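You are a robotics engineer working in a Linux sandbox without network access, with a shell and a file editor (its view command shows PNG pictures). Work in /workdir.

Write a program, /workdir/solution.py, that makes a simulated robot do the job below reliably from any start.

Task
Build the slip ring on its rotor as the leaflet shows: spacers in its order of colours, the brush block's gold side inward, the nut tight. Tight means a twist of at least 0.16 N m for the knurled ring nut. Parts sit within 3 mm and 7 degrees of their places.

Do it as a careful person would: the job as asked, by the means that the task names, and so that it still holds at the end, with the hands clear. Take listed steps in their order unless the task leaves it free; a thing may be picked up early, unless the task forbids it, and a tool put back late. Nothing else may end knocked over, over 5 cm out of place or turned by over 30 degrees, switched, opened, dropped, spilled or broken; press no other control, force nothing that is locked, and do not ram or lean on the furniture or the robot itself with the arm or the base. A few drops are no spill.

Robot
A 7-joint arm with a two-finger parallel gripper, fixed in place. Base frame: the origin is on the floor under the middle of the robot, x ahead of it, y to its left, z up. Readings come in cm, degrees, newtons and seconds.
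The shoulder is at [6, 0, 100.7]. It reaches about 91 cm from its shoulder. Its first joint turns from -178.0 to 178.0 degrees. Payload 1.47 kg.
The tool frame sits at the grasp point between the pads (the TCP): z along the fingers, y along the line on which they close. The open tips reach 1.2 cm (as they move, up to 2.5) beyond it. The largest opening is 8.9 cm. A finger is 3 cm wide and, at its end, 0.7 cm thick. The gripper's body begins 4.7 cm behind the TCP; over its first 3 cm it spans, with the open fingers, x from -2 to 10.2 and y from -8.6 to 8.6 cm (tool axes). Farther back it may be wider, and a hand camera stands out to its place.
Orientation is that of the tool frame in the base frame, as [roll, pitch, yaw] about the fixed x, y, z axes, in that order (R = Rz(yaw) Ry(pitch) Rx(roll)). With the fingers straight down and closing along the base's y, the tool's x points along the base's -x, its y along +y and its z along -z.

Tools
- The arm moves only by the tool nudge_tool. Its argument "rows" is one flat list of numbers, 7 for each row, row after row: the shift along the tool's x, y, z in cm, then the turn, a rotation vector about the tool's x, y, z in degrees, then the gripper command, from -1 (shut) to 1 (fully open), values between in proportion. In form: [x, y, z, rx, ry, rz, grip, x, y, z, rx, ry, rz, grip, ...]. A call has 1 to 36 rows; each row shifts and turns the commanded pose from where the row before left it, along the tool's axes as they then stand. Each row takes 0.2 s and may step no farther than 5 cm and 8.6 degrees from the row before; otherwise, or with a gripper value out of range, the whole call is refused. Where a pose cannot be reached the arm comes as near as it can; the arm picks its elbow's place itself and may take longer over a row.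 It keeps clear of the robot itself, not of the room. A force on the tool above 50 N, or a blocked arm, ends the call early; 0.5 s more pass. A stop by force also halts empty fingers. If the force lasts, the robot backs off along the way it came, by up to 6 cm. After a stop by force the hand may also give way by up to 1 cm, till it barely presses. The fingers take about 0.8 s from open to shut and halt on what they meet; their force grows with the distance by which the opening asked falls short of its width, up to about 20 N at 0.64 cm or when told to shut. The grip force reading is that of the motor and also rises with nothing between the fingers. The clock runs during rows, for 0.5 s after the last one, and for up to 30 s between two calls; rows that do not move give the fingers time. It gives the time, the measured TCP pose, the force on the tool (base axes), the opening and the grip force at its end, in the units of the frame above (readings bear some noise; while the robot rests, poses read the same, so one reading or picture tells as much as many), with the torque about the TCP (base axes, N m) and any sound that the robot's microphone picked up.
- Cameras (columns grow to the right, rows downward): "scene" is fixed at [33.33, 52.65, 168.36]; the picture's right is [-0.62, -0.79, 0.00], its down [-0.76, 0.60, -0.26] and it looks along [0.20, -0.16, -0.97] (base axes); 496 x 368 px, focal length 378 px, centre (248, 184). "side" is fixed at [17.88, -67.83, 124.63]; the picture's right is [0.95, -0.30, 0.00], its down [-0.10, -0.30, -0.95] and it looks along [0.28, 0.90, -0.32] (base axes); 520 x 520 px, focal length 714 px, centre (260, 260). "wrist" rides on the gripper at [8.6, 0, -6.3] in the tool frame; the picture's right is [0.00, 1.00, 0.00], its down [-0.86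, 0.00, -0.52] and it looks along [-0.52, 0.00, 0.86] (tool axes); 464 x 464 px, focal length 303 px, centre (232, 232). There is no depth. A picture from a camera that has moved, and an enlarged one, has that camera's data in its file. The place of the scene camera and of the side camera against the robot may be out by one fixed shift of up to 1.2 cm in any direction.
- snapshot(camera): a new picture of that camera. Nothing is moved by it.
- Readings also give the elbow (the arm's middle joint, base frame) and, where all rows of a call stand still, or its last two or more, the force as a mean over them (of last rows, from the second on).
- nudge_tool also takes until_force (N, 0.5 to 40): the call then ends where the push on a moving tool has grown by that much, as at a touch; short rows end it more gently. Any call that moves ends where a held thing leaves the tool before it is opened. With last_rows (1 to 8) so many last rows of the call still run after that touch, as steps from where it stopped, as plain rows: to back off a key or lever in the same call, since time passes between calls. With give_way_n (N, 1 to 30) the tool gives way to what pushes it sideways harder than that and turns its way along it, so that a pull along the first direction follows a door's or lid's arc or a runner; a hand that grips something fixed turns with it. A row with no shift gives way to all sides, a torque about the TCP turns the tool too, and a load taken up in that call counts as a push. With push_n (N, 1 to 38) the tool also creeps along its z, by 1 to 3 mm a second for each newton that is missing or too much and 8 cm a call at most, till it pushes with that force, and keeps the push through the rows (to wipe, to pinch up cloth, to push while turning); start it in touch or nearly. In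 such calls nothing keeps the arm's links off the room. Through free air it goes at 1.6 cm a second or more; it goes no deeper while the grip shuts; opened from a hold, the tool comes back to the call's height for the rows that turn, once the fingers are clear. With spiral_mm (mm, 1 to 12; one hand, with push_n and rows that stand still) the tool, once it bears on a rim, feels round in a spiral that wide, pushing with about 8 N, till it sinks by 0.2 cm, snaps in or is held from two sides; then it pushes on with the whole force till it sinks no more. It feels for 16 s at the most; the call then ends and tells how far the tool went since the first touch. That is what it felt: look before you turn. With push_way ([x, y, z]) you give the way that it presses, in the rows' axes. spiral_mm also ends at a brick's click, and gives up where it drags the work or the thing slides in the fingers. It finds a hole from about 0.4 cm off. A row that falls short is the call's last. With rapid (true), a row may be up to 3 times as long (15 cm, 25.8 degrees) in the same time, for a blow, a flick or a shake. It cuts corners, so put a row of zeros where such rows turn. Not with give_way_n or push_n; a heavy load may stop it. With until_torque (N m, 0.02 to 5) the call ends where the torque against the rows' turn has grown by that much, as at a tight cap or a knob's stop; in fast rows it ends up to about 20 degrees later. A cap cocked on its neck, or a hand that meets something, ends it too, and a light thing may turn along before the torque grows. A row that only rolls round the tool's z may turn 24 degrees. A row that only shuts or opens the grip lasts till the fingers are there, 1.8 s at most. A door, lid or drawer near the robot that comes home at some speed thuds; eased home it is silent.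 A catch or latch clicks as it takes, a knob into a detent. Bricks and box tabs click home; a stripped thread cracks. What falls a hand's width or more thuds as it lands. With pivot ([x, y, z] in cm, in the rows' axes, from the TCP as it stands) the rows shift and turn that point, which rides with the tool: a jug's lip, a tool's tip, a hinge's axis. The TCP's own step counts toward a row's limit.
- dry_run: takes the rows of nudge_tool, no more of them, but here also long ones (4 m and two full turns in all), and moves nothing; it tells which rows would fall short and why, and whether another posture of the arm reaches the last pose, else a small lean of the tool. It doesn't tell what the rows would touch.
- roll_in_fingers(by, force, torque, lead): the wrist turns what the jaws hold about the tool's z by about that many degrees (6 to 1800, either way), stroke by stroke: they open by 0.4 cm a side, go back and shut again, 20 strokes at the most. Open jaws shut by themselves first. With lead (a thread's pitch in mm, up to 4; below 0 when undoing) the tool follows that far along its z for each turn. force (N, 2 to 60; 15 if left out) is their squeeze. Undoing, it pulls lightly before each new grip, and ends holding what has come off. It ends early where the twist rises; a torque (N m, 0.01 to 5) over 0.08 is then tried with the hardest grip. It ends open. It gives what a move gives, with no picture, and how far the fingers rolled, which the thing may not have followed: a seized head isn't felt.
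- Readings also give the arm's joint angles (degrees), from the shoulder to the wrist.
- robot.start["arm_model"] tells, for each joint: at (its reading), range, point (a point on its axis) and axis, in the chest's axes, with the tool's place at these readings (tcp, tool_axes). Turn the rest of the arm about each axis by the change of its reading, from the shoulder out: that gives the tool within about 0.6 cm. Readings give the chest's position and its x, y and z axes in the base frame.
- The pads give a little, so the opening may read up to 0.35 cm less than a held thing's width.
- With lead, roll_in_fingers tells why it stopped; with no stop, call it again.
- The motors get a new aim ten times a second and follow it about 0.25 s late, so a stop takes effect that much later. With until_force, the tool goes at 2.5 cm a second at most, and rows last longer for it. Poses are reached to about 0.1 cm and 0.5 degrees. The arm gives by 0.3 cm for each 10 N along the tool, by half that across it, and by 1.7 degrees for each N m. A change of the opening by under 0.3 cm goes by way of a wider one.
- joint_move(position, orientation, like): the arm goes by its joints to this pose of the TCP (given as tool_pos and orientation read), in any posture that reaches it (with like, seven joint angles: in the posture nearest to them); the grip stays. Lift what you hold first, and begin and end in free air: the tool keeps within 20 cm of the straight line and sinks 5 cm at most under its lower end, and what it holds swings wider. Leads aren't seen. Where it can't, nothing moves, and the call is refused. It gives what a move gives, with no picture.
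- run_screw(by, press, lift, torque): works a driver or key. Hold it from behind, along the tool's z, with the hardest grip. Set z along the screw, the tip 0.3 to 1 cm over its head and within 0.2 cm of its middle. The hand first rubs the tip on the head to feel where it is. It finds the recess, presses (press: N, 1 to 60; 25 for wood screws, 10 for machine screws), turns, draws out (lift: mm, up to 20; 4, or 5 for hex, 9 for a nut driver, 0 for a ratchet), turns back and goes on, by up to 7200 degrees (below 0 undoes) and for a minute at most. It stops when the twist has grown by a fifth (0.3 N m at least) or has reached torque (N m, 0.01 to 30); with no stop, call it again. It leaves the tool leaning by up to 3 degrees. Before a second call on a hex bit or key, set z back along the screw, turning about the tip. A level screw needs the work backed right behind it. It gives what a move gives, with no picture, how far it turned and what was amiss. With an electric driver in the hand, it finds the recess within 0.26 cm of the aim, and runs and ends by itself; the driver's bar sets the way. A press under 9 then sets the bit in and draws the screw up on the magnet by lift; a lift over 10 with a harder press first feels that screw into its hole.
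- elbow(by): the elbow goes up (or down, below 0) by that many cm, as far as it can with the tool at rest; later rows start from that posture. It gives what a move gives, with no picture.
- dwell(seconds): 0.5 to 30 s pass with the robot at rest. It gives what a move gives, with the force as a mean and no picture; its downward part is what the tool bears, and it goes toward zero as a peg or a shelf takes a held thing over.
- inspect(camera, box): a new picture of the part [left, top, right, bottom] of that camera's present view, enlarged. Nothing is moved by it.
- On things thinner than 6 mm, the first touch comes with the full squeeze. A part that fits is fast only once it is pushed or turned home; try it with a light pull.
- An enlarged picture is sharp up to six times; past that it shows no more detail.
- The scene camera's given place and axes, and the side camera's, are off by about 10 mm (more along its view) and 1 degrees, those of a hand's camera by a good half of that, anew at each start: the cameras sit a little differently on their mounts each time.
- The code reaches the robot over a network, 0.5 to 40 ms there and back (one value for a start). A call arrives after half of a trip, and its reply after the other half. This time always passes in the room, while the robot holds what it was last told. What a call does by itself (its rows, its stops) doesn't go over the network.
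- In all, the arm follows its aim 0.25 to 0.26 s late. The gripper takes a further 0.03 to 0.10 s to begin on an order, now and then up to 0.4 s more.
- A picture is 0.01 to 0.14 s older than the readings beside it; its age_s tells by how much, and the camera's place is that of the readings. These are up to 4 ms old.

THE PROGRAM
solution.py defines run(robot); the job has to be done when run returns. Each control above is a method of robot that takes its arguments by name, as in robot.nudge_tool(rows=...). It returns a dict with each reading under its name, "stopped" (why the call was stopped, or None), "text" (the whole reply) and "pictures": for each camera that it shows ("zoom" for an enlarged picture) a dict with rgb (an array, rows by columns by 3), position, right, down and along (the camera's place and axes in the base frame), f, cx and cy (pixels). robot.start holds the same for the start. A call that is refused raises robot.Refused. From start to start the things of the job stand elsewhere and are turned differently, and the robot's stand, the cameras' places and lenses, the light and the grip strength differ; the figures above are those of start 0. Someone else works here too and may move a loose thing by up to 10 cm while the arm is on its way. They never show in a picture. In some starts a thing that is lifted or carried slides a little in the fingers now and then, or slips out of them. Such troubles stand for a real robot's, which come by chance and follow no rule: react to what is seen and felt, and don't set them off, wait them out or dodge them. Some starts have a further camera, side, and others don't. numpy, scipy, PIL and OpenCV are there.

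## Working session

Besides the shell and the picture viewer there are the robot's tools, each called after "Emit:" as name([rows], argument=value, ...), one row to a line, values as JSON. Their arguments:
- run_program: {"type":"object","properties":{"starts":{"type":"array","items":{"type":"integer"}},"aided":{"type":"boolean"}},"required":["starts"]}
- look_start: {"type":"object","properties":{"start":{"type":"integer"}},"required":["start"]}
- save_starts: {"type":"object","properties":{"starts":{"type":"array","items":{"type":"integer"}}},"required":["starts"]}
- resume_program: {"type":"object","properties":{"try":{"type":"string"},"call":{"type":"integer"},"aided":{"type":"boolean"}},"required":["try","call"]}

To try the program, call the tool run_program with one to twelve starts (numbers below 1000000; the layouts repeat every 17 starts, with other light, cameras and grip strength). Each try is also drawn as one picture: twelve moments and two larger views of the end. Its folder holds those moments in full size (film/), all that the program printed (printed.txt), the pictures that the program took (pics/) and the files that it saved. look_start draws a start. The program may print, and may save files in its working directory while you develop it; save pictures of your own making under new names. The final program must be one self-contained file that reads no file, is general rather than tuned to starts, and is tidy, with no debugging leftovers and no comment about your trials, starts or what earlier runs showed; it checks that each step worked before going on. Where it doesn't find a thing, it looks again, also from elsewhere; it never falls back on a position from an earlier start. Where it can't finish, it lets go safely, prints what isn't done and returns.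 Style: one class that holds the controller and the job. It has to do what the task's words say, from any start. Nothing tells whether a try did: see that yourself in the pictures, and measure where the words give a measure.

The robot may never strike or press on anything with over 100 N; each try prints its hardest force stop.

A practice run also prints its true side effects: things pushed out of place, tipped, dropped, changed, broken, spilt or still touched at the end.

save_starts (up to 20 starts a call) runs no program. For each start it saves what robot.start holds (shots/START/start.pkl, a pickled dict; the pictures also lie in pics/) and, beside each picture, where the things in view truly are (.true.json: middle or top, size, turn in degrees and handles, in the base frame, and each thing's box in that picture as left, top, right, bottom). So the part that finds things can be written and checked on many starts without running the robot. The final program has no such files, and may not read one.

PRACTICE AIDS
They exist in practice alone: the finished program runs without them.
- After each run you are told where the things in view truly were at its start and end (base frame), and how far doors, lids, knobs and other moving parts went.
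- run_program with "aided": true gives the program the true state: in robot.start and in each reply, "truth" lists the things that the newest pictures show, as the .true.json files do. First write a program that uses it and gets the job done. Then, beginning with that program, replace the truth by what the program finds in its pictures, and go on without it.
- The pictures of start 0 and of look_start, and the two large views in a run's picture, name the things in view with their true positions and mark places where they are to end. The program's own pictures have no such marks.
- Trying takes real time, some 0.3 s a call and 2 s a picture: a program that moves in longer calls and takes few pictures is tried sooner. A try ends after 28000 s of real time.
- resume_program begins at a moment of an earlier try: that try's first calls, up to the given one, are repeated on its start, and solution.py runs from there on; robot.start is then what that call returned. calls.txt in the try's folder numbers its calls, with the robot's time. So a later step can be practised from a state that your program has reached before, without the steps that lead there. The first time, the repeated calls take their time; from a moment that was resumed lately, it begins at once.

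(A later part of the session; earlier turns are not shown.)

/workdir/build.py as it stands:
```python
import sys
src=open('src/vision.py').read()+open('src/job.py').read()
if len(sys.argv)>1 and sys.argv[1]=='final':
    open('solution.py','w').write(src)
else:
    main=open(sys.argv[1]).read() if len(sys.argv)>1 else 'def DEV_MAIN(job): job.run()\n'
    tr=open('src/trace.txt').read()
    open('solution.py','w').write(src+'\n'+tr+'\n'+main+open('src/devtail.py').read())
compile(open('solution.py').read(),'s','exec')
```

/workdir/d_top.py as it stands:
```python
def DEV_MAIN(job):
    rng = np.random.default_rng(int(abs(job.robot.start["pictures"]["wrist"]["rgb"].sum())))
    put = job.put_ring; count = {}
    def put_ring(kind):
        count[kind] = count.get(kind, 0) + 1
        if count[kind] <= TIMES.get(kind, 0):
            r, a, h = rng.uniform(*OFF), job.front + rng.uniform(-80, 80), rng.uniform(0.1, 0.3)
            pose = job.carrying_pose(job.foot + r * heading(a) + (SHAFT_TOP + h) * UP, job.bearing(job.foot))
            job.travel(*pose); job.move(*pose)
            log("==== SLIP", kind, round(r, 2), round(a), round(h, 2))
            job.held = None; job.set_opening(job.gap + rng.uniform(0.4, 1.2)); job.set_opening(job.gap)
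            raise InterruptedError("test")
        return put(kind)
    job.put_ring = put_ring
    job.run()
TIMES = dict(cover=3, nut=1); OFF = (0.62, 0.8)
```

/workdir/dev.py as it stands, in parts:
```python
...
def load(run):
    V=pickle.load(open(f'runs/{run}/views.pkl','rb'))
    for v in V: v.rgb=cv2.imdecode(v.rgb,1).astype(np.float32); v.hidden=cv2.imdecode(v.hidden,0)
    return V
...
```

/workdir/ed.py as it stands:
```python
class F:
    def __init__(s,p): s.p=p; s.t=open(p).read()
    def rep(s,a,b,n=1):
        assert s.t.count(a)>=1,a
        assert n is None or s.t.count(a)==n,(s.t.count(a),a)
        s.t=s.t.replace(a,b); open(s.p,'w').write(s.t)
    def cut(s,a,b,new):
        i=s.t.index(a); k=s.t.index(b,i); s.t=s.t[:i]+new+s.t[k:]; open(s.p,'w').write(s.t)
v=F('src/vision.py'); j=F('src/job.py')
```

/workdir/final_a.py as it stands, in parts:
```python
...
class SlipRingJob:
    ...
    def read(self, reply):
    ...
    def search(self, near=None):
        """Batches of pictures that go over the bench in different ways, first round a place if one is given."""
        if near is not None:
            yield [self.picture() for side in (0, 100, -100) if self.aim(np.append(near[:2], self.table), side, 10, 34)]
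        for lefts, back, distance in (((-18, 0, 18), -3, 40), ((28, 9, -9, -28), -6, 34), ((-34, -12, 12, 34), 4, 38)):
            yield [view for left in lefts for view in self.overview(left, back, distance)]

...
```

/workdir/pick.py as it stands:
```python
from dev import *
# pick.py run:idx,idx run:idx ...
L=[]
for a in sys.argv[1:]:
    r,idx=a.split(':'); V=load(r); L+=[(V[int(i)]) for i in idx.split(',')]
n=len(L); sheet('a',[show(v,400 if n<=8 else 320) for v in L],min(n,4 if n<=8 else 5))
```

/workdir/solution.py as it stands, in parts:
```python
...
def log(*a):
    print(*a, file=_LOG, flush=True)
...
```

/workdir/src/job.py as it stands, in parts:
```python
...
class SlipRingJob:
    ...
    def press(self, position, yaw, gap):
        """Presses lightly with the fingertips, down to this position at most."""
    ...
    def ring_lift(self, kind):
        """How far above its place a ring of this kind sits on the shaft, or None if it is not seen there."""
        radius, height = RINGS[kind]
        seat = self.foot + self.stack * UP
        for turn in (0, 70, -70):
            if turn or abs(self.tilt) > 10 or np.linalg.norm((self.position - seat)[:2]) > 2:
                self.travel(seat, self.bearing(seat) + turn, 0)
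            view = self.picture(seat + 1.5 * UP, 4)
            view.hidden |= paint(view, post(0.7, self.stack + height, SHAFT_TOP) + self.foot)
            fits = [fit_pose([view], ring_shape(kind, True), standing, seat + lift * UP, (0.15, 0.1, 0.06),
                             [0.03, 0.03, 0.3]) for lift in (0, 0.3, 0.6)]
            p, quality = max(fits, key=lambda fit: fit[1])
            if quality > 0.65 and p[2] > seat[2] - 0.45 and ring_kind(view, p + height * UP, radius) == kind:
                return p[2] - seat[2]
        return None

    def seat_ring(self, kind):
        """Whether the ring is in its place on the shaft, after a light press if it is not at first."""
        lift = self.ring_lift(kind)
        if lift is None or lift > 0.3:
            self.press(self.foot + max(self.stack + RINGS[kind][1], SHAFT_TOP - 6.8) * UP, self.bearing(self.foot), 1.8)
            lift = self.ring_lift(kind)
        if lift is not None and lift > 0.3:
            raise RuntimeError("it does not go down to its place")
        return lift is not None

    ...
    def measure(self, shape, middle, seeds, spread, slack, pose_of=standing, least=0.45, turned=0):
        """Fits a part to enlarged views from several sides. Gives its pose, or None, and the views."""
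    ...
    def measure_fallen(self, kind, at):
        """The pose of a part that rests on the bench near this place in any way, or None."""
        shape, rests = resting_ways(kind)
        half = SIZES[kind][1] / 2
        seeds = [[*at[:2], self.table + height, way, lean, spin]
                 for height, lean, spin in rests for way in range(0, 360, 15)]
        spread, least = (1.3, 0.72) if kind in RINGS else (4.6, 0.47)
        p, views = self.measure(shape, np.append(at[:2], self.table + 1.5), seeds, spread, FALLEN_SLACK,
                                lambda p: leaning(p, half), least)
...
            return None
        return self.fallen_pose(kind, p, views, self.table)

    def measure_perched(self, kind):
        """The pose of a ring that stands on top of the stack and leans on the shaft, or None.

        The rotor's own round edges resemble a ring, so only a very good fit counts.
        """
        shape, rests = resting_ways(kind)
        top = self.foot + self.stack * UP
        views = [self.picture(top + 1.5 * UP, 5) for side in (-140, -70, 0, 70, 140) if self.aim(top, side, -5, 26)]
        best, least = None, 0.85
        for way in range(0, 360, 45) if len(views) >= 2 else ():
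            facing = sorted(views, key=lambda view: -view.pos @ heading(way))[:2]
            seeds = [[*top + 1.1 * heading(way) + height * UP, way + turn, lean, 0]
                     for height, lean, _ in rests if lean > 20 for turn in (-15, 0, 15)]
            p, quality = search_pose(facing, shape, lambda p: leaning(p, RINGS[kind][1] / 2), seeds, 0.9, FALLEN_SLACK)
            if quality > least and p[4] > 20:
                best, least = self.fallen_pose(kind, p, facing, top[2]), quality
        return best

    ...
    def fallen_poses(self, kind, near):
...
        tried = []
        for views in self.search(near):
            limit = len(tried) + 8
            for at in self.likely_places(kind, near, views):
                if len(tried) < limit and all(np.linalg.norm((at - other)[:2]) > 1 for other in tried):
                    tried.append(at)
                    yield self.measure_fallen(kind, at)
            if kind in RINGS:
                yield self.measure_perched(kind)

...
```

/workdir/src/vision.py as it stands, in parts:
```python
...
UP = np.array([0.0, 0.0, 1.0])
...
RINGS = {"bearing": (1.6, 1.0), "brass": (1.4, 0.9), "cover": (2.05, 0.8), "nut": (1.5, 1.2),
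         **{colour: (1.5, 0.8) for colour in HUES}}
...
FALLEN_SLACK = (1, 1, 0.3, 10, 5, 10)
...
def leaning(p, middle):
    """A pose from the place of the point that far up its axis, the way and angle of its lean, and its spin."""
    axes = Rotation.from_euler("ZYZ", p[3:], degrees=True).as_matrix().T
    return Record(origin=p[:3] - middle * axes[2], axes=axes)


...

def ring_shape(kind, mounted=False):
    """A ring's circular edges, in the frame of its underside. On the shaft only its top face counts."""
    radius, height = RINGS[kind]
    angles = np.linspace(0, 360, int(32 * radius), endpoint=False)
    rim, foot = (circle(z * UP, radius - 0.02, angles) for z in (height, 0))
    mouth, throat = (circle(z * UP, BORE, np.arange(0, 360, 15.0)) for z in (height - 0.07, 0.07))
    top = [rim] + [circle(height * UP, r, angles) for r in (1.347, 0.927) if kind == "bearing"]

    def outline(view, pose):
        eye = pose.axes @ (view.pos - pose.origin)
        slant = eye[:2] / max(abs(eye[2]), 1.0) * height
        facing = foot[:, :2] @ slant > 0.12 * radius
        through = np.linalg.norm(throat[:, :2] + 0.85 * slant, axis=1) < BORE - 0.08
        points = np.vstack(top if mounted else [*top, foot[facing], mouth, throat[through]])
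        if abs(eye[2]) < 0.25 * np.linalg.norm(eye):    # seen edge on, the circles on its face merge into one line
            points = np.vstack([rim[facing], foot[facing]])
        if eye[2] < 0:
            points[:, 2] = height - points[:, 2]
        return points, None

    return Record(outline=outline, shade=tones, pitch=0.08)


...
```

Emit:
run_program(starts=[524,526,527,528])

```text
start 524: the program ran to its end; ended at 1898 s after 787 calls; force stops 0; side effects: none; picture: runs/035_start524/film.png
truly, at the start (base frame, cm): ball bearing middle [54.9, -33.6, 74.5], turned 158.0 degrees; red spacer middle [15.4, -42.8, 74.4], turned 117.0 degrees; brass contact ring middle [24.0, -61.9, 74.4], turned 24.0 degrees; purple spacer middle [39.0, -34.6, 74.4], turned -32.0 degrees; brass contact ring middle [28.4, -58.4, 74.4], turned -132.0 degrees; green spacer middle [24.3, -31.0, 74.4], turned -61.0 degrees; brass contact ring middle [44.5, -39.1, 74.4], turned -7.0 degrees; blue spacer middle [47.4, -29.1, 74.4], turned -24.0 degrees; ball bearing middle [16.2, -50.8, 74.5], turned -149.0 degrees; clear housing middle [36.8, -49.3, 77.9], turned -148.0 degrees; orange brush block middle [15.6, -61.8, 77.7], turned -146.0 degrees; end cover middle [4.1, -59.5, 74.4], turned 153.0 degrees; knurled ring nut middle [6.8, -51.5, 74.6], turned 150.0 degrees; scrap tray middle [52.0, -8.8, 75.4], turned -135.0 degrees; black clamp knob middle [61.9, 2.5, 83.2], turned -135.0 degrees; blue contact lid middle [61.9, 2.5, 81.7], turned -135.0 degrees
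truly, at the end (base frame, cm): ball bearing middle [27.9, -44.9, 83.7], turned -176.0 degrees; red spacer middle [27.9, -44.9, 77.8], turned 131.0 degrees; brass contact ring middle [27.9, -44.9, 80.3], turned 92.0 degrees; purple spacer middle [27.9, -44.9, 79.5], turned -53.0 degrees; brass contact ring middle [27.9, -44.9, 78.6], turned -86.0 degrees; green spacer middle [27.9, -44.9, 81.1], turned -75.0 degrees; brass contact ring middle [28.0, -44.9, 82.0], turned -25.0 degrees; blue spacer middle [27.9, -44.9, 82.8], turned -56.0 degrees; ball bearing middle [27.9, -44.9, 76.9], turned -151.0 degrees; clear housing middle [27.5, -44.5, 80.3], turned -137.0 degrees; orange brush block middle [26.1, -43.0, 80.5], turned -137.0 degrees; end cover middle [88.8, -25.7, 76.1], turned -92.0 degrees; knurled ring nut middle [6.8, -51.5, 74.6], turned 150.0 degrees; slip ring rotor middle [27.9, -44.9, 80.4], turned -135.0 degrees; leaflet middle [49.0, -62.0, 87.3], turned -135.0 degrees; brush stand middle [15.5, -61.9, 74.9], turned -145.0 degrees
A part has slipped out of the fingers.
Stopped at cover: it was not found. Not done: cover, nut.

start 526: the program ran to its end; ended at 1407 s after 601 calls; force stops 0; side effects: none; picture: runs/035_start526/film.png
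truly, at the start (base frame, cm): ball bearing middle [44.2, 23.1, 74.5], turned 159.0 degrees; red spacer middle [46.1, 51.6, 74.4], turned 64.0 degrees; brass contact ring middle [34.0, 67.8, 74.4], turned 180.0 degrees; purple spacer middle [52.0, 40.6, 74.4], turned 82.0 degrees; brass contact ring middle [49.9, 31.4, 74.4], turned 123.0 degrees; green spacer middle [21.9, 56.9, 74.4], turned -55.0 degrees; brass contact ring middle [28.7, 51.7, 74.4], turned -64.0 degrees; blue spacer middle [31.5, 57.0, 74.4], turned -46.0 degrees; ball bearing middle [16.9, 50.0, 74.5], turned 145.0 degrees; clear housing middle [39.3, 54.8, 77.9], turned -23.0 degrees; orange brush block middle [54.5, 17.6, 77.7], turned -16.0 degrees; end cover middle [34.8, 32.8, 74.4], turned -30.0 degrees; knurled ring nut middle [29.9, 45.0, 74.6], turned 104.0 degrees; black clamp knob middle [-6.0, 72.5, 83.2], turned -45.0 degrees; blue contact lid middle [-6.0, 72.5, 81.7], turned -45.0 degrees; scrap tray middle [5.3, 62.6, 75.4], turned -45.0 degrees
truly, at the end (base frame, cm): ball bearing middle [41.4, 38.5, 76.9], turned 178.0 degrees; red spacer middle [41.4, 38.5, 77.8], turned 151.0 degrees; brass contact ring middle [41.4, 38.5, 82.0], turned 180.0 degrees; purple spacer middle [41.4, 38.5, 79.5], turned 117.0 degrees; brass contact ring middle [41.4, 38.5, 78.6], turned 140.0 degrees; green spacer middle [41.4, 38.5, 81.1], turned -148.0 degrees; brass contact ring middle [41.4, 38.5, 80.3], turned -83.0 degrees; blue spacer middle [41.4, 38.5, 82.8], turned -144.0 degrees; ball bearing middle [41.4, 38.5, 83.7], turned 116.0 degrees; clear housing middle [41.0, 38.1, 80.3], turned -43.0 degrees; orange brush block middle [39.6, 36.6, 80.5], turned -43.0 degrees; end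 cover middle [41.4, 38.5, 84.7], turned -155.0 degrees; knurled ring nut middle [41.4, 38.5, 85.8], turned 126.0 degrees; slip ring rotor middle [41.4, 38.5, 80.4], turned -44.0 degrees; brush stand middle [54.5, 17.6, 74.9], turned -15.0 degrees; leaflet middle [60.7, 57.9, 87.3], turned -45.0 degrees
The slip ring is built and its nut is tight.

start 527: the program ran to its end; ended at 1702 s after 645 calls; force stops 0; side effects: none; picture: runs/035_start527/film.png
truly, at the start (base frame, cm): ball bearing middle [48.5, 54.0, 74.5], turned -68.0 degrees; red spacer middle [56.3, 52.7, 74.4], turned -137.0 degrees; brass contact ring middle [58.9, 45.4, 74.4], turned 113.0 degrees; purple spacer middle [46.4, 30.5, 74.4], turned -125.0 degrees; brass contact ring middle [69.1, 54.3, 74.4], turned 53.0 degrees; green spacer middle [65.0, 43.3, 74.4], turned 36.0 degrees; brass contact ring middle [49.8, 39.6, 74.4], turned 134.0 degrees; blue spacer middle [44.6, 47.6, 74.4], turned 29.0 degrees; ball bearing middle [59.0, 61.8, 74.5], turned 29.0 degrees; clear housing middle [63.5, 22.8, 77.9], turned 6.0 degrees; orange brush block middle [57.1, 19.9, 77.7], turned -124.0 degrees; end cover middle [49.3, 11.5, 74.4], turned -76.0 degrees; knurled ring nut middle [50.8, 24.8, 74.6], turned 75.0 degrees; blue lead middle [54.0, -4.9, 74.2]; red lead middle [54.1, -16.0, 74.2]; blue plug middle [66.8, -2.6, 74.6], turned -90.0 degrees
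truly, at the end (base frame, cm): ball bearing middle [56.5, 33.0, 76.9], turned -84.0 degrees; red spacer middle [56.5, 33.0, 77.8], turned -128.0 degrees; brass contact ring middle [56.5, 33.0, 82.0], turned 108.0 degrees; purple spacer middle [56.5, 33.0, 79.5], turned -138.0 degrees; brass contact ring middle [56.5, 33.0, 80.3], turned 66.0 degrees; green spacer middle [56.5, 33.0, 81.1], turned 34.0 degrees; brass contact ring middle [56.5, 33.0, 78.6], turned 178.0 degrees; blue spacer middle [56.5, 33.0, 82.8], turned 12.0 degrees; ball bearing middle [56.5, 33.0, 83.7], turned 13.0 degrees; clear housing middle [55.9, 33.0, 80.3], turned -89.0 degrees; orange brush block middle [53.9, 32.9, 80.5], turned -89.0 degrees; end cover middle [56.5, 33.0, 84.7], turned -77.0 degrees; knurled ring nut middle [56.5, 33.0, 85.8], turned 105.0 degrees; slip ring rotor middle [56.5, 33.0, 80.4], turned -89.0 degrees; brush stand middle [57.1, 19.9, 74.9], turned -124.0 degrees; leaflet middle [83.9, 33.0, 87.3], turned -90.0 degrees
The slip ring is built and its nut is tight.

start 528: the program ran to its end; ended at 973 s after 459 calls; force stops 0; side effects: none; picture: runs/035_start528/film.png
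truly, at the start (base frame, cm): ball bearing middle [28.5, 31.4, 74.5], turned 9.0 degrees; red spacer middle [50.6, 30.5, 74.4], turned -163.0 degrees; brass contact ring middle [35.0, 44.3, 74.4], turned 167.0 degrees; purple spacer middle [15.5, 45.1, 74.4], turned -66.0 degrees; brass contact ring middle [48.9, 42.3, 74.4], turned -71.0 degrees; green spacer middle [24.1, 58.3, 74.4], turned 166.0 degrees; brass contact ring middle [20.9, 53.0, 74.4], turned -34.0 degrees; blue spacer middle [29.3, 47.3, 74.4], turned -65.0 degrees; ball bearing middle [14.0, 52.0, 74.5], turned 37.0 degrees; clear housing middle [57.0, 15.3, 77.9], turned 138.0 degrees; orange brush block middle [59.2, 25.5, 77.7], turned -42.0 degrees; end cover middle [39.6, 49.4, 74.4], turned 81.0 degrees; knurled ring nut middle [43.0, 25.4, 74.6], turned -76.0 degrees; slip ring rotor middle [37.8, 35.0, 80.4], turned -45.0 degrees; brush stand middle [59.2, 25.5, 74.9], turned -42.0 degrees; leaflet middle [57.2, 54.4, 87.3], turned -45.0 degrees
truly, at the end (base frame, cm): ball bearing middle [37.9, 35.0, 76.9], turned 3.0 degrees; red spacer middle [37.9, 35.0, 77.8], turned -147.0 degrees; brass contact ring middle [37.8, 35.0, 80.3], turned 118.0 degrees; purple spacer middle [37.8, 35.0, 79.5], turned -98.0 degrees; brass contact ring middle [37.8, 35.0, 78.6], turned 82.0 degrees; green spacer middle [37.8, 35.0, 81.1], turned 155.0 degrees; brass contact ring middle [37.8, 35.0, 82.0], turned -61.0 degrees; blue spacer middle [37.8, 35.0, 82.8], turned -80.0 degrees; ball bearing middle [37.8, 35.0, 83.7], turned -8.0 degrees; clear housing middle [37.4, 34.6, 80.3], turned -44.0 degrees; orange brush block middle [36.0, 33.1, 80.5], turned -44.0 degrees; end cover middle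 [37.2, 35.8, 86.0], turned -2.0 degrees; knurled ring nut middle [43.0, 25.4, 74.6], turned -76.0 degrees; slip ring rotor middle [37.8, 35.0, 80.4], turned -45.0 degrees; leaflet middle [57.2, 54.4, 87.3], turned -45.0 degrees; brush stand middle [59.2, 25.5, 74.9], turned -42.0 degrees
Stopped at cover: it does not go down to its place. Not done: cover, nut.
```

```bash
cd /workdir && cp final_a.py solution.py; cat > tp.py <<'EOF'
import re,glob,sys,numpy as np
for r in sorted(glob.glob(f'runs/{sys.argv[1]}*')):
    L=open(r+'/log.txt').read().split('\n'); fits=[]; print('==',r); t=None; view=None; on=False
    foot=np.array(re.search(r'END foot \[([^\]]*)\]','\n'.join(L))[1].split(),float)
    for l in L:
        m=re.search(r' t(\d+\.\d) ',l); t=m[1] if m else t
        m=re.search(r'view(\d+)$',l); view=m[1] if m else view
        q=re.match(r'search_pose\(\) -> \(\[([^\]]*)\], (\S+)\)',l)
        if q: fits.append((np.array(q[1].split(),float),float(q[2])))
        if l.startswith('==== SLIP'): print('  ',l,'t',t,'v',view); on=True
        if not on: continue
        if 'thud' in l: print('     thud',t)
        if l.startswith('ring_lift'): print('    ',l,'v',view)
        if l.startswith('measure_perched'): print('     perched','None' in l,'v',view,' '.join('%.2f/%.0f'%(f[1],f[0][4]) for f in fits[-8:]))
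        m=re.match(r'find_fallen\((\w+),.*middle=\[([^\]]*)\] floor=(\S+)>',l)
        if m:
            c=np.array(m[2].split(),float); f=[x for x in fits if len(x[0])==6 and np.abs(x[0][:3]-c).max()<0.02][-1]
            print('    ',m[1],'t',t,'r %.1f h %.1f floor %.1f lean %.0f q %.2f'%(np.hypot(*(c-foot)[:2]),c[2]-74,float(m[3])-74,f[0][4],f[1]),'v',view)
EOF
python3 tp.py 035
```

```text
== runs/035_start524
   ==== SLIP cover 0.71 34 0.22 t 531.5 v 81
     ring_lift(cover) -> None v 84
     ring_lift(cover) -> None v 87
     perched False v 112 0.74/55 0.95/54 0.48/43 0.46/90 0.50/31 0.53/91 0.52/32 0.43/90
     cover t 739.2 r 0.7 h 12.0 floor 10.3 lean 54 q 0.95 v 112
     cover t 794.8 r 15.9 h 0.4 floor -0.0 lean 1 q 0.90 v 117
   ==== SLIP cover 0.77 2 0.16 t 816.0 v 119
     ring_lift(cover) -> None v 122
     ring_lift(cover) -> None v 125
     cover t 869.9 r 3.2 h 2.0 floor -0.0 lean 77 q 0.76 v 130
     perched False v 155 0.97/56 0.97/57 0.44/29 0.48/90 0.56/33 0.56/91 0.48/28 0.43/45
     cover t 1060.3 r 0.7 h 12.0 floor 10.3 lean 57 q 0.97 v 155
     cover t 1118.2 r 15.8 h 0.3 floor -0.0 lean -1 q 0.92 v 160
   ==== SLIP cover 0.63 -67 0.22 t 1139.7 v 162
     ring_lift(cover) -> None v 165
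     ring_lift(cover) -> None v 168
     perched True v 194 0.51/90 0.46/29 0.53/90 0.42/29 0.47/36 0.48/74 0.47/30 0.46/32
     perched True v 221 0.49/31 0.48/29 0.52/90 0.48/91 0.46/28 0.52/90 0.48/35 0.49/32
     perched True v 246 0.48/89 0.47/26 0.50/89 0.44/90 0.45/34 0.49/90 0.48/35 0.49/89
     perched True v 272 0.49/92 0.46/29 0.51/90 0.45/30 0.43/27 0.53/76 0.47/90 0.49/89
== runs/035_start526
   ==== SLIP cover 0.78 53 0.14 t 479.4 v 71
     ring_lift(cover) -> None v 74
     thud 497.2
     ring_lift(cover) -> None v 77
     cover t 533.7 r 7.7 h 0.4 floor -0.0 lean -1 q 0.93 v 82
   ==== SLIP cover 0.64 -9 0.17 t 556.3 v 84
     ring_lift(cover) -> None v 87
     thud 574.2
     ring_lift(cover) -> None v 90
     cover t 610.5 r 11.5 h 0.4 floor -0.0 lean -1 q 0.93 v 95
   ==== SLIP cover 0.63 -11 0.26 t 633.0 v 97
     ring_lift(cover) -> None v 100
     ring_lift(cover) -> None v 103
     cover t 809.5 r 17.9 h 2.3 floor -0.0 lean 74 q 0.72 v 121
     cover t 858.8 r 18.1 h 2.2 floor -0.0 lean 71 q 0.78 v 126
     perched False v 153 0.59/28 0.45/89 0.50/90 0.54/34 0.53/30 0.44/28 0.61/43 0.98/54
     cover t 1081.7 r 0.6 h 12.1 floor 10.3 lean 54 q 0.98 v 153
     cover t 1144.0 r 21.0 h 0.4 floor -0.0 lean 2 q 0.91 v 158
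     ring_lift(cover) -> -0.02 v 162
   ==== SLIP nut 0.73 55 0.11 t 1191.3 v 164
     ring_lift(nut) -> 0.08 v 165
== runs/035_start527
   ==== SLIP cover 0.7 -14 0.21 t 497.2 v 70
     ring_lift(cover) -> None v 73
     ring_lift(cover) -> None v 76
     cover t 551.4 r 7.1 h 0.4 floor 0.0 lean -1 q 0.89 v 81
   ==== SLIP cover 0.69 8 0.11 t 573.0 v 83
     ring_lift(cover) -> None v 86
     thud 589.3
     ring_lift(cover) -> None v 89
     cover t 625.1 r 4.1 h 1.7 floor 0.0 lean 42 q 0.87 v 94
     cover t 671.1 r 5.3 h 0.8 floor 0.0 lean 11 q 0.91 v 99
     cover t 734.2 r 22.8 h 0.5 floor 0.0 lean -2 q 0.91 v 104
   ==== SLIP cover 0.72 -44 0.21 t 758.8 v 106
     ring_lift(cover) -> None v 109
     ring_lift(cover) -> None v 112
     perched True v 137 0.64/26 0.52/26 0.53/90 0.55/34 0.49/89 0.45/35 0.56/44 0.80/53
     perched False v 161 0.64/26 0.48/31 0.54/88 0.53/33 0.55/90 0.44/42 0.62/45 0.93/58
     cover t 1164.5 r 0.7 h 12.2 floor 10.3 lean 58 q 0.93 v 161
     cover t 1227.1 r 22.9 h 0.5 floor 0.0 lean -1 q 0.88 v 166
     ring_lift(cover) -> -0.03 v 170
   ==== SLIP nut 0.72 2 0.22 t 1281.7 v 172
     ring_lift(nut) -> -0.14 v 173
== runs/035_start528
   ==== SLIP cover 0.66 97 0.23 t 493.2 v 69
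     ring_lift(cover) -> None v 72
     ring_lift(cover) -> None v 75
     cover t 652.7 r 17.8 h 2.3 floor -0.0 lean 73 q 0.76 v 92
     perched False v 119 0.53/90 0.51/30 0.64/27 0.97/54 0.59/56 0.44/26 0.56/89 0.57/29
     cover t 868.1 r 0.6 h 12.0 floor 10.2 lean 54 q 0.97 v 119
     cover t 923.8 r 21.5 h 0.3 floor -0.0 lean -1 q 0.92 v 124
   ==== SLIP cover 0.64 97 0.12 t 947.7 v 126
     ring_lift(cover) -> None v 129
     ring_lift(cover) -> 0.40 v 132
```

```bash
cd /workdir && cat > t_edge.py <<'EOF'
from dev import *
import re,glob,os
for r in sorted(glob.glob('runs/0[23]*')):
    if not os.path.exists(r+'/views.pkl') or not os.path.exists(r+'/log.txt'): continue
    L=open(r+'/log.txt').read().split('\n'); V=None; vs=[]
    for i,l in enumerate(L):
        m=re.search(r'view(\d+)$',l)
        if m: vs.append(int(m[1]))
        q=re.match(r'search_pose\(\) -> \(\[([^\]]*)\], (\S+)\)',l)
        if q and L[i+1].startswith('measure(') and L[i+2].startswith('find_fallen') and not re.match(r'find_fallen\((block|housing)',L[i+2]):
            p=np.array(q[1].split(),float)
            if abs(p[4])<30: continue
            V=V or pickle.load(open(r+'/views.pkl','rb')); n=L[i+1].count('<>')-1; ax=leaning(p,0.4).axes[2]
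            print(r[5:],L[i+2][12:18],p[:3].round(1),round(p[4]),q[2],[round(float(abs((V[k].pos-p[:3])@ax)/np.linalg.norm(V[k].pos-p[:3])),2) for k in vs[-n:]],vs[-n:])
EOF
python3 t_edge.py; python3 pick.py 035_start524:129,130,110 035_start526:120,121 035_start528:91,92,132
```

```text
026_start307 brass, [31.6 45.5 75.4] 90 0.97 [0.38, 0.56] [34, 35]
035_start524 cover, [ 31.  -45.9  76. ] 77 0.76 [0.02, 0.27] [129, 130]
035_start526 cover, [30.8 24.1 76.3] 74 0.72 [0.05, 0.04] [120, 121]
035_start526 cover, [31.3 23.4 76.2] 71 0.78 [0.01, 0.04] [125, 126]
035_start527 cover, [60.4 34.2 75.7] 42 0.87 [0.27, 0.46] [93, 94]
035_start528 cover, [27.4 20.6 76.3] 73 0.76 [0.01, 0.04] [91, 92]
```

View /workdir/v/a.png

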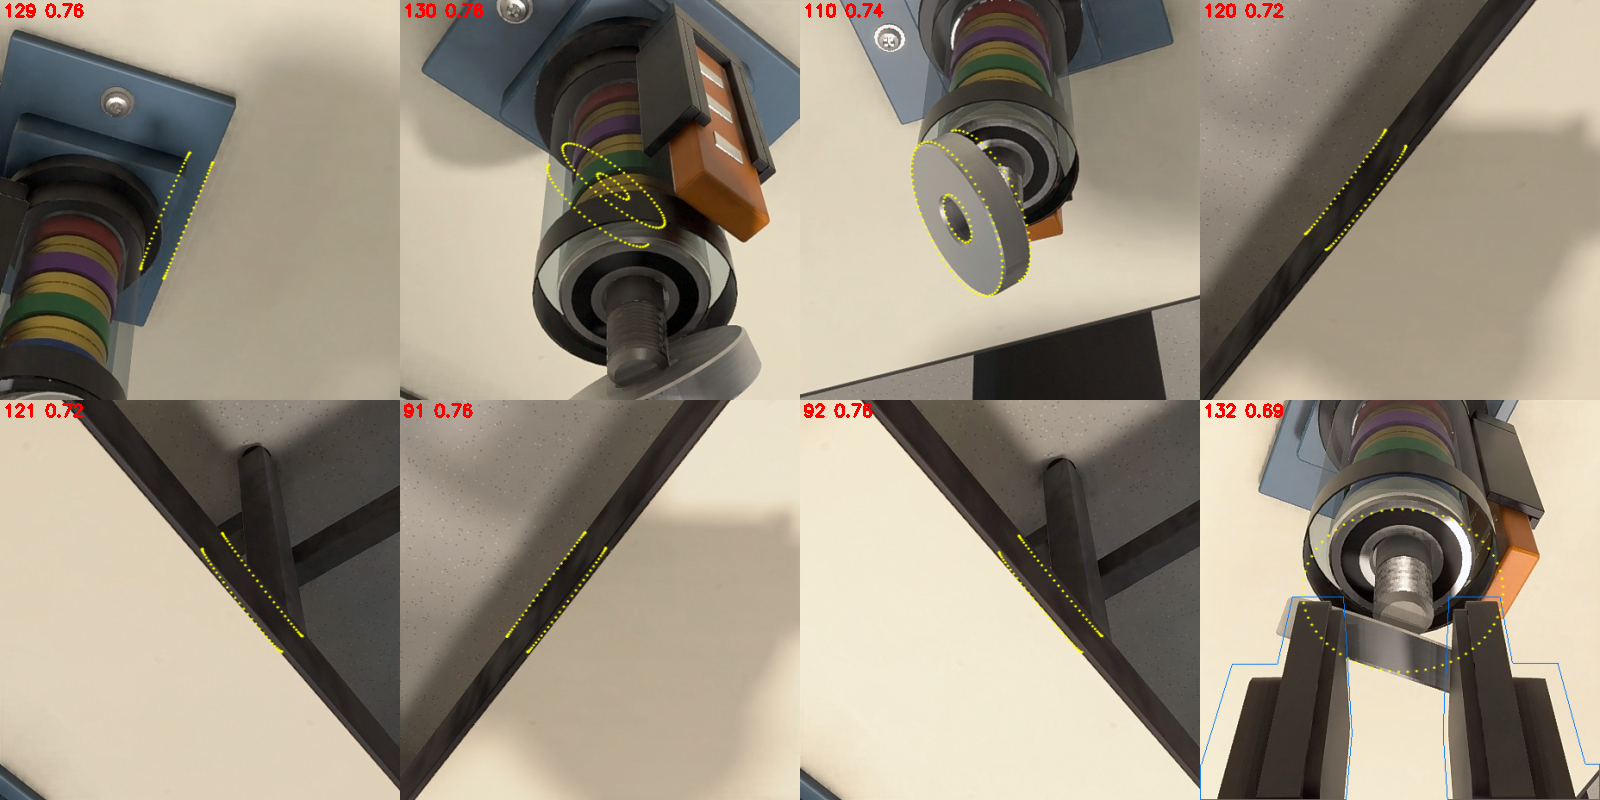

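```bash
cd /workdir && cat > t_lift.py <<'EOF'
from dev import *
import re,glob,os,collections
Q=collections.defaultdict(list); F=collections.defaultdict(list)
for r in sorted(glob.glob('runs/0[23]*')):
    if not os.path.exists(r+'/views.pkl') or not os.path.exists(r+'/log.txt') or r[5:8]<'025': continue
    L=open(r+'/log.txt').read().split('\n'); V=pickle.load(open(r+'/views.pkl','rb')); k=None
    for l in L:
        m=re.search(r'view(\d+)$',l); k=int(m[1]) if m else k
        m=re.match(r'ring_lift\((\w+)\) -> (\S+)',l)
        if m and m[2]!='None': Q[m[1]].append(max(x[0] for x in V[k].marks))
        elif m: F[m[1]]+=[max([x[0] for x in V[j].marks]+[0]) for j in (k-2,k-1,k)]
for k in Q: print(k,len(Q[k]),'true lowest',np.sort(Q[k])[:8].round(2),'median %.2f'%np.median(Q[k]),'| absent, highest',np.sort(F[k])[-6:].round(2))
EOF
python3 t_lift.py
```

```text
bearing 150 true lowest [0.9  0.92 0.92 0.93 0.93 0.94 0.94 0.94] median 0.97 | absent, highest [0.29 0.31 0.32 0.32 0.32 0.36]
red 75 true lowest [0.92 0.93 0.94 0.94 0.94 0.94 0.94 0.95] median 0.98 | absent, highest [0.51 0.51 0.53 0.54 0.57 0.58]
brass 225 true lowest [0.84 0.84 0.87 0.9  0.9  0.91 0.91 0.91] median 0.99 | absent, highest [0.44 0.47 0.48 0.48 0.5  0.5 ]
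purple 75 true lowest [0.7  0.81 0.83 0.85 0.86 0.86 0.89 0.89] median 0.96 | absent, highest [0.29 0.35 0.44 0.46 0.52 0.56]
green 75 true lowest [0.78 0.79 0.83 0.86 0.86 0.86 0.86 0.89] median 0.98 | absent, highest []
blue 75 true lowest [0.86 0.86 0.87 0.89 0.89 0.89 0.91 0.91] median 0.99 | absent, highest []
cover 74 true lowest [0.69 0.82 0.84 0.86 0.86 0.87 0.88 0.88] median 0.93 | absent, highest [0.58 0.59 0.6  0.61 0.62 0.63]
nut 81 true lowest [0.71 0.76 0.8  0.8  0.8  0.82 0.83 0.83] median 0.94 | absent, highest []
```

```bash
cd /workdir && cat > e6.py <<'EOF'
from ed import *
v.rep('''def ring_shape(kind, mounted=False):''','''def edge_on(view, pose):
    """Whether a ring is seen so nearly from its side that the circles on its face merge into one line."""
    sight = view.pos - pose.origin
    return abs(sight @ pose.axes[2]) < 0.25 * np.linalg.norm(sight)


def ring_shape(kind, mounted=False):''')
v.rep('''        if abs(eye[2]) < 0.25 * np.linalg.norm(eye):    # seen edge on, the circles on its face merge into one line
''','''        if edge_on(view, pose):
''')
j.rep('''        seat = self.foot + self.stack * UP
        for turn in (0, 70, -70):''','''        seat = self.foot + self.stack * UP
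        least = 0.75 if kind == "cover" else 0.65    # the housing's rim resembles the cover's
        for turn in (0, 70, -70):''')
j.rep("if quality > 0.65 and p[2] > seat[2] - 0.45","if quality > least and p[2] > seat[2] - 0.45")
j.rep('''        if lift is None or lift > 0.3:
            self.press(''','''        if lift is None or lift > 0.3:
            if self.measure_perched(kind):
                return False
            self.press(''')
j.rep("best, least = None, 0.85","best, least = None, 0.79")
j.rep('''        """The pose of a part that rests on the bench near this place in any way, or None."""''',
'''        """The pose of a part that rests on the bench near this place in any way, or None.

        Seen edge on, a ring is much like any pair of straight edges, so it has to show from other sides too.
        """''')
j.rep('''        p, views = self.measure(shape, np.append(at[:2], self.table + 1.5), seeds, spread, FALLEN_SLACK,
                                lambda p: leaning(p, half), least)
        if p is None or np.linalg.norm(p[:2] - self.foot[:2]) < max(half + 1, 3.2):
            return None
''','''
        def look(turned):
            return self.measure(shape, np.append(at[:2], self.table + 1.5), seeds, spread, FALLEN_SLACK,
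                                lambda p: leaning(p, half), least, turned)

        p, views = look(0)
        if p is None or np.linalg.norm(p[:2] - self.foot[:2]) < max(half + 1, 3.2):
            return None
        if kind in RINGS and any(edge_on(view, leaning(p, half)) for view in views):
            again = look(90)[0]
            if again is None or np.linalg.norm(again[:3] - p[:3]) > 0.6:
                return None
''')
j.rep('''        """Measures the likely places one by one. After each round of the bench, a ring is sought on the stack."""
        tried = []
''','''        """Measures the likely places one by one, with the top of the stack first for a ring that was lost over it."""
        if kind in RINGS and np.linalg.norm((near - self.foot)[:2]) < 4:
            yield self.measure_perched(kind)
        tried = []
''')
EOF
python3 e6.py; awk 'length>120' src/job.py src/vision.py; python3 build.py d_top.py
```

```text
(no output)
```

Emit:
run_program(starts=[524,528,529,530])

```text
start 524: the simulator could not run this start; take another

start 528: the simulator could not run this start; take another

start 529: the simulator could not run this start; take another

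start 530: the simulator could not run this start; take another
```

```bash
cd /workdir && cp final_a.py solution.py; python3 tp.py 036 | grep -v "ring_lift.*None"
```

```text
== runs/036_start524Traceback (most recent call last):
  File "/workdir/tp.py", line 4, in <module>
    foot=np.array(re.search(r'END foot \[([^\]]*)\]','\n'.join(L))[1].split(),float)
                  ~~~~~~~~~~~~~~~~~~~~~~~~~~~~~~~~~~~~~~~~~~~~~~~~^^^
TypeError: 'NoneType' object is not subscriptable
```

```bash
cd /workdir && for r in runs/036_*; do echo "== $r: $(ls $r | tr '\n' ' ')"; cat $r/printed.txt; grep -n "==== SLIP" $r/log.txt; tail -n 3 $r/log.txt | cut -c1-170; done; free -m; df -h /workdir /tmp | cat; du -sh runs; ps aux --sort=-rss | head -5 | cut -c1-160
```

```text
== runs/036_start524: log.txt pics printed.txt solution.py 
A part has slipped out of the fingers.
A part has slipped out of the fingers.
A part has slipped out of the fingers.
A part has slipped out of the fingers.
779:==== SLIP cover 0.71 34 0.22
880:==== SLIP cover 0.77 2 0.16
980:==== SLIP cover 0.63 -67 0.22
  #578 nudge n10  t1016.3 [30.57, -50.62, 99.61] [179.7, 4.9, -64.1] F[0.3, 0.4, 0.6] gap8.91 j[-60, 22, -6, 83, 2, 80, -1]
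  #579 inspect view178
  #580 nudge n11  t1019.2 [34.24, -44.25, 99.8] [-180.0, 5.0, 6.0] F[-0.2, 0.7, -0.7] gap8.91 j[-58, 12, 3, 97, -5, 74, -60]
== runs/036_start528: log.txt pics printed.txt solution.py 
A part has slipped out of the fingers.
A part has slipped out of the fingers.
A part has slipped out of the fingers.
730:==== SLIP cover 0.66 97 0.23
840:==== SLIP cover 0.64 97 0.12
  #518 nudge n29  t949.0 [30.41, 50.86, 98.05] [-179.7, -10.1, -31.0] F[-0.5, -0.1, 0.2] gap8.91 j[71, 19, -3, 91, -10, 72, 102]
  #519 snapshot view145
NEW cover [25.71 52.26] 2.5
== runs/036_start529: log.txt pics printed.txt solution.py 
A part has slipped out of the fingers.
A part has slipped out of the fingers.
A part has slipped out of the fingers.
619:==== SLIP cover 0.75 -12 0.21
836:==== SLIP nut 0.76 44 0.18
  #475 nudge n1  t866.5 [41.39, 38.39, 88.12] [-179.9, -0.3, 47.0] F[1.0, 0.0, -0.9] gap4.4 j[33, 16, 15, 113, -5, 52, 4]
  #476 nudge n1  t867.2 [41.44, 38.54, 88.11] [179.6, -0.1, 47.0] F[-0.5, 0.9, -0.4] gap4.4 j[34, 16, 15, 112, -6, 52, 4]
  #477 nudge n1  t868.3 [41.46, 38.53, 88.12] [179.6, -0.1, 47.0] F[0.26, -0.25, 0.25] gap3.1 j[34, 16, 15, 112, -6, 52, 4]
== runs/036_start530: log.txt pics printed.txt solution.py 
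544:==== SLIP cover 0.79 90 0.23
654:==== SLIP cover 0.71 110 0.14
764:==== SLIP cover 0.79 4 0.16
913:==== SLIP nut 0.63 32 0.28
  #522 nudge n1  t912.4 [44.78, 35.11, 88.09] [179.9, -0.4, 41.6] F[0.6, -0.3, 0.4] gap4.43 j[24, 16, 19, 112, -7, 52, 5]
  #523 nudge n1  t913.1 [44.91, 35.09, 88.08] [-179.5, 0.1, 42.1] F[0.1, -0.2, -0.3] gap4.43 j[24, 16, 20, 112, -6, 53, 4]
  #524 nudge n1  t914.2 [44.92, 35.1, 88.03] [-179.5, 0.1, 41.6] F[-0.14, 0.0, 0.24] gap2.92 j[24, 17, 19, 112, -6, 53, 5]
               total        used        free      shared  buff/cache   available
Mem:            3984         324        3498          13         389        3660
Swap:              0           0           0
Filesystem      Size  Used Avail Use% Mounted on
/dev/vda        252G  4.3G   77G   6% /
/dev/vda        252G  4.3G   77G   6% /
2.8G	runs
USER       PID %CPU %MEM    VSZ   RSS TTY      STAT START   TIME COMMAND
root         1  0.8  0.3  66052 13516 ?        S<Ll 12:19   0:24 /process_api --firecracker-init --addr 0.0.0.0:2024 --max-ws-buffer-size 32768 --block-local-co
agent     1730  0.0  0.1   5768  4688 ?        Ss   12:22   0:00 bash /dev/fd/3
agent     2399  0.0  0.1   7112  4212 ?        R    13:08   0:00 ps aux --sort=-rss
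```

```bash
cd /workdir && python3 - <<'EOF'
s=open('tp.py').read()
s=s.replace("""foot=np.array(re.search(r'END foot \\[([^\\]]*)\\]','\\n'.join(L))[1].split(),float)""","""foot=np.array(re.search(r'insert\\(\\[([^\\]]*)\\]','\\n'.join(L))[1].split(),float)""")
s=s.replace("        if not on: continue\n","        if 'gap0.0' in l and 'nudge' in l and ('left the tool' in l or 'thud' in l): print('   real slip',re.sub(r' j\\[[^]]*\\]| F\\[[^]]*\\]','',l)[:75])\n        if l.startswith('press'): print('     press')\n        if l.startswith('ring_lift') and not on: continue\n").replace("if 'thud' in l: print('     thud',t)","if 'thud' in l and on: print('     thud',t)").replace("' '.join('%.2f/%.0f'%(f[1],f[0][4]) for f in fits[-8:])","max(f[1] for f in fits[-8:])").replace("'None' in l,'v'","'None' not in l,'v'")
open('tp.py','w').write(s)
EOF
python3 tp.py 036 | grep -v "ring_lift.*None"
```

```text
== runs/036_start524
     red t 131.2 r 11.2 h 0.3 floor -0.1 lean -1 q 0.95 v 25
   real slip   #100 nudge n8  t178.7 [28.54, -58.42, 86.64] [-179.7, -0.2, -109.0] gap0.
     brass t 208.2 r 12.6 h 0.3 floor -0.1 lean -2 q 0.99 v 36
   real slip   #145 nudge n6  t259.0 [29.25, -43.51, 90.97] [-180.0, 0.0, -61.7] gap0.0 
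     perched False v 50 0.52
     press
     perched False v 58 0.52
     purple t 350.1 r 13.0 h 0.3 floor -0.1 lean -2 q 0.98 v 63
   real slip   #314 nudge n10  t525.3 [31.75, -43.41, 90.69] [-179.8, 0.1, -73.1] gap0.0
     perched False v 96 0.49
     press
     bearing t 594.8 r 16.4 h 0.4 floor -0.1 lean -1 q 0.94 v 104
   ==== SLIP cover 0.71 34 0.22 t 764.1 v 126
     perched False v 134 0.54
     press
     perched False v 142 0.53
     cover t 854.0 r 10.9 h 0.3 floor -0.1 lean 1 q 0.88 v 147
   ==== SLIP cover 0.77 2 0.16 t 876.3 v 149
     perched False v 157 0.54
     press
     perched False v 165 0.51
     cover t 964.8 r 27.1 h 0.3 floor -0.1 lean -2 q 0.93 v 170
   ==== SLIP cover 0.63 -67 0.22 t 997.7 v 172
== runs/036_start528
   real slip   #157 nudge n9  t255.1 [38.23, 34.81, 90.78] [180.0, -0.2, 47.7] gap0.0 he
     perched False v 48 0.52
     press
     perched False v 56 0.54
     brass t 345.8 r 6.8 h 0.4 floor -0.0 lean -2 q 0.96 v 61
   real slip   #263 nudge n10  t436.5 [27.06, 42.81, 90.88] [-179.9, -0.2, 67.5] gap0.0 
     bearing t 466.8 r 25.3 h 0.5 floor -0.0 lean 1 q 0.97 v 78
   real slip   #286 nudge n9  t487.8 [20.87, 47.39, 90.85] [179.9, -0.2, 71.9] gap0.0 st
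     bearing t 519.2 r 25.4 h 0.5 floor -0.0 lean 1 q 0.96 v 85
   ==== SLIP cover 0.66 97 0.23 t 732.5 v 109
     perched True v 117 0.99
     perched True v 122 0.95
     cover t 780.1 r 1.0 h 12.1 floor 10.3 lean 52 q 0.95 v 122
     cover t 839.0 r 21.2 h 0.3 floor -0.0 lean 1 q 0.94 v 127
   ==== SLIP cover 0.64 97 0.12 t 861.6 v 129
     perched True v 137 0.97
     perched True v 142 0.97
     cover t 906.7 r 0.6 h 12.0 floor 10.3 lean 56 q 0.97 v 142
== runs/036_start529
   real slip   #201 nudge n9  t306.1 [41.57, 38.37, 90.87] [179.9, -0.1, 47.3] gap0.0 he
     perched False v 56 0.44
     press
     perched False v 64 0.45
     bearing t 392.6 r 9.3 h 0.4 floor -0.0 lean -0 q 0.93 v 69
   ==== SLIP cover 0.75 -12 0.21 t 562.1 v 90
     perched True v 98 0.96
     perched True v 103 0.97
     cover t 608.7 r 0.9 h 12.0 floor 10.2 lean 52 q 0.97 v 103
     cover t 671.0 r 20.9 h 0.3 floor -0.0 lean 1 q 0.90 v 108
   real slip   #398 nudge n8  t691.2 [25.83, 52.23, 90.79] [-179.8, -0.3, 69.3] gap0.0 s
     cover t 718.9 r 20.7 h 0.3 floor -0.0 lean 1 q 0.90 v 115
   real slip   #418 nudge n8  t739.1 [25.95, 52.0, 90.72] [-180.0, -0.2, 69.1] gap0.0 st
     cover t 766.7 r 20.5 h 0.3 floor -0.0 lean 1 q 0.90 v 122
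     ring_lift(cover) -> -0.03 v 126
   ==== SLIP nut 0.76 44 0.18 t 816.1 v 128
== runs/036_start530
   ==== SLIP cover 0.79 90 0.23 t 491.7 v 70
     perched True v 78 0.98
     perched True v 83 0.98
     cover t 536.9 r 1.0 h 12.0 floor 10.2 lean 41 q 0.54 v 83
     cover t 594.7 r 13.6 h 0.4 floor -0.1 lean -1 q 0.95 v 88
   ==== SLIP cover 0.71 110 0.14 t 618.1 v 90
     perched True v 98 0.95
     perched True v 103 0.96
     cover t 664.8 r 1.0 h 12.0 floor 10.2 lean 51 q 0.96 v 103
     cover t 723.2 r 13.6 h 0.4 floor -0.1 lean -1 q 0.94 v 108
   ==== SLIP cover 0.79 4 0.16 t 745.5 v 110
     perched True v 118 0.93
     perched True v 123 0.98
     cover t 791.6 r 1.0 h 12.1 floor 10.2 lean 50 q 0.98 v 123
     cover t 852.9 r 13.7 h 0.4 floor -0.1 lean 1 q 0.94 v 128
     ring_lift(cover) -> -0.06 v 132
   ==== SLIP nut 0.63 32 0.28 t 903.0 v 134
```

```bash
cd /workdir && python3 build.py final && python3 -c "import solution" && cp solution.py final_b.py && mkdir -p src_old8 && cp src/* src_old8/ 2>/dev/null; md5sum solution.py; awk 'length>120' solution.py | wc -l; diff final_a.py solution.py | grep '^>' | cut -c3-
```

```text
72073ce93951e5ad10ee3f0ef1a07b62  solution.py
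0
# How far the fit of a fallen part may stray from its guess: x, y, z, the way and angle of its lean, its spin.
FALLEN_SLACK = (1, 1, 0.3, 10, 5, 10)

def edge_on(view, pose):
    """Whether a ring is seen so nearly from its side that the circles on its face merge into one line."""
    sight = view.pos - pose.origin
    return abs(sight @ pose.axes[2]) < 0.25 * np.linalg.norm(sight)


        if edge_on(view, pose):
        least = 0.75 if kind == "cover" else 0.65    # the housing's rim resembles the cover's
            if quality > least and p[2] > seat[2] - 0.45 and ring_kind(view, p + height * UP, radius) == kind:
            if self.measure_perched(kind):
                return False
    def fallen_pose(self, kind, p, views, floor):
        """A fallen part's pose from a fit, with its middle and whether it stands; None if its colour is wrong."""
        return Record(**vars(pose), middle=p[:3], stands=stands, floor=floor)

    def measure_fallen(self, kind, at):
        """The pose of a part that rests on the bench near this place in any way, or None.

        Seen edge on, a ring is much like any pair of straight edges, so it has to show from other sides too.
        """
        shape, rests = resting_ways(kind)
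        half = SIZES[kind][1] / 2
        seeds = [[*at[:2], self.table + height, way, lean, spin]
                 for height, lean, spin in rests for way in range(0, 360, 15)]
        spread, least = (1.3, 0.72) if kind in RINGS else (4.6, 0.47)

        def look(turned):
            return self.measure(shape, np.append(at[:2], self.table + 1.5), seeds, spread, FALLEN_SLACK,
                                lambda p: leaning(p, half), least, turned)

        p, views = look(0)
        if p is None or np.linalg.norm(p[:2] - self.foot[:2]) < max(half + 1, 3.2):
            return None
        if kind in RINGS and any(edge_on(view, leaning(p, half)) for view in views):
            again = look(90)[0]
            if again is None or np.linalg.norm(again[:3] - p[:3]) > 0.6:
                return None
        return self.fallen_pose(kind, p, views, self.table)

    def measure_perched(self, kind):
        """The pose of a ring that stands on top of the stack and leans on the shaft, or None.

        The rotor's own round edges resemble a ring, so only a very good fit counts.
        """
        shape, rests = resting_ways(kind)
        top = self.foot + self.stack * UP
        views = [self.picture(top + 1.5 * UP, 5) for side in (-140, -70, 0, 70, 140) if self.aim(top, side, -5, 26)]
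        best, least = None, 0.79
        for way in range(0, 360, 45) if len(views) >= 2 else ():
            facing = sorted(views, key=lambda view: -view.pos @ heading(way))[:2]
            seeds = [[*top + 1.1 * heading(way) + height * UP, way + turn, lean, 0]
                     for height, lean, _ in rests if lean > 20 for turn in (-15, 0, 15)]
            p, quality = search_pose(facing, shape, lambda p: leaning(p, RINGS[kind][1] / 2), seeds, 0.9, FALLEN_SLACK)
            if quality > least and p[4] > 20:
                best, least = self.fallen_pose(kind, p, facing, top[2]), quality
        return best
    def fallen_poses(self, kind, near):
        """Measures the likely places one by one, with the top of the stack first for a ring that was lost over it."""
        if kind in RINGS and np.linalg.norm((near - self.foot)[:2]) < 4:
            yield self.measure_perched(kind)
                    yield self.measure_fallen(kind, at)
            if kind in RINGS:
                yield self.measure_perched(kind)

    def find_fallen(self, kind, near, missed):
        """Looks for a part, first round this place. It passes over what the fingers have twice failed to take."""
        for pose in self.fallen_poses(kind, near):
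            if pose is None or pose.stands and self.listed(pose.middle, 1.0):
                continue
            if pose.stands or sum(np.linalg.norm(pose.middle - other) < 2 for other in missed) < 2:
                return pose
            below = np.append(grip[:2], pose.floor)
```

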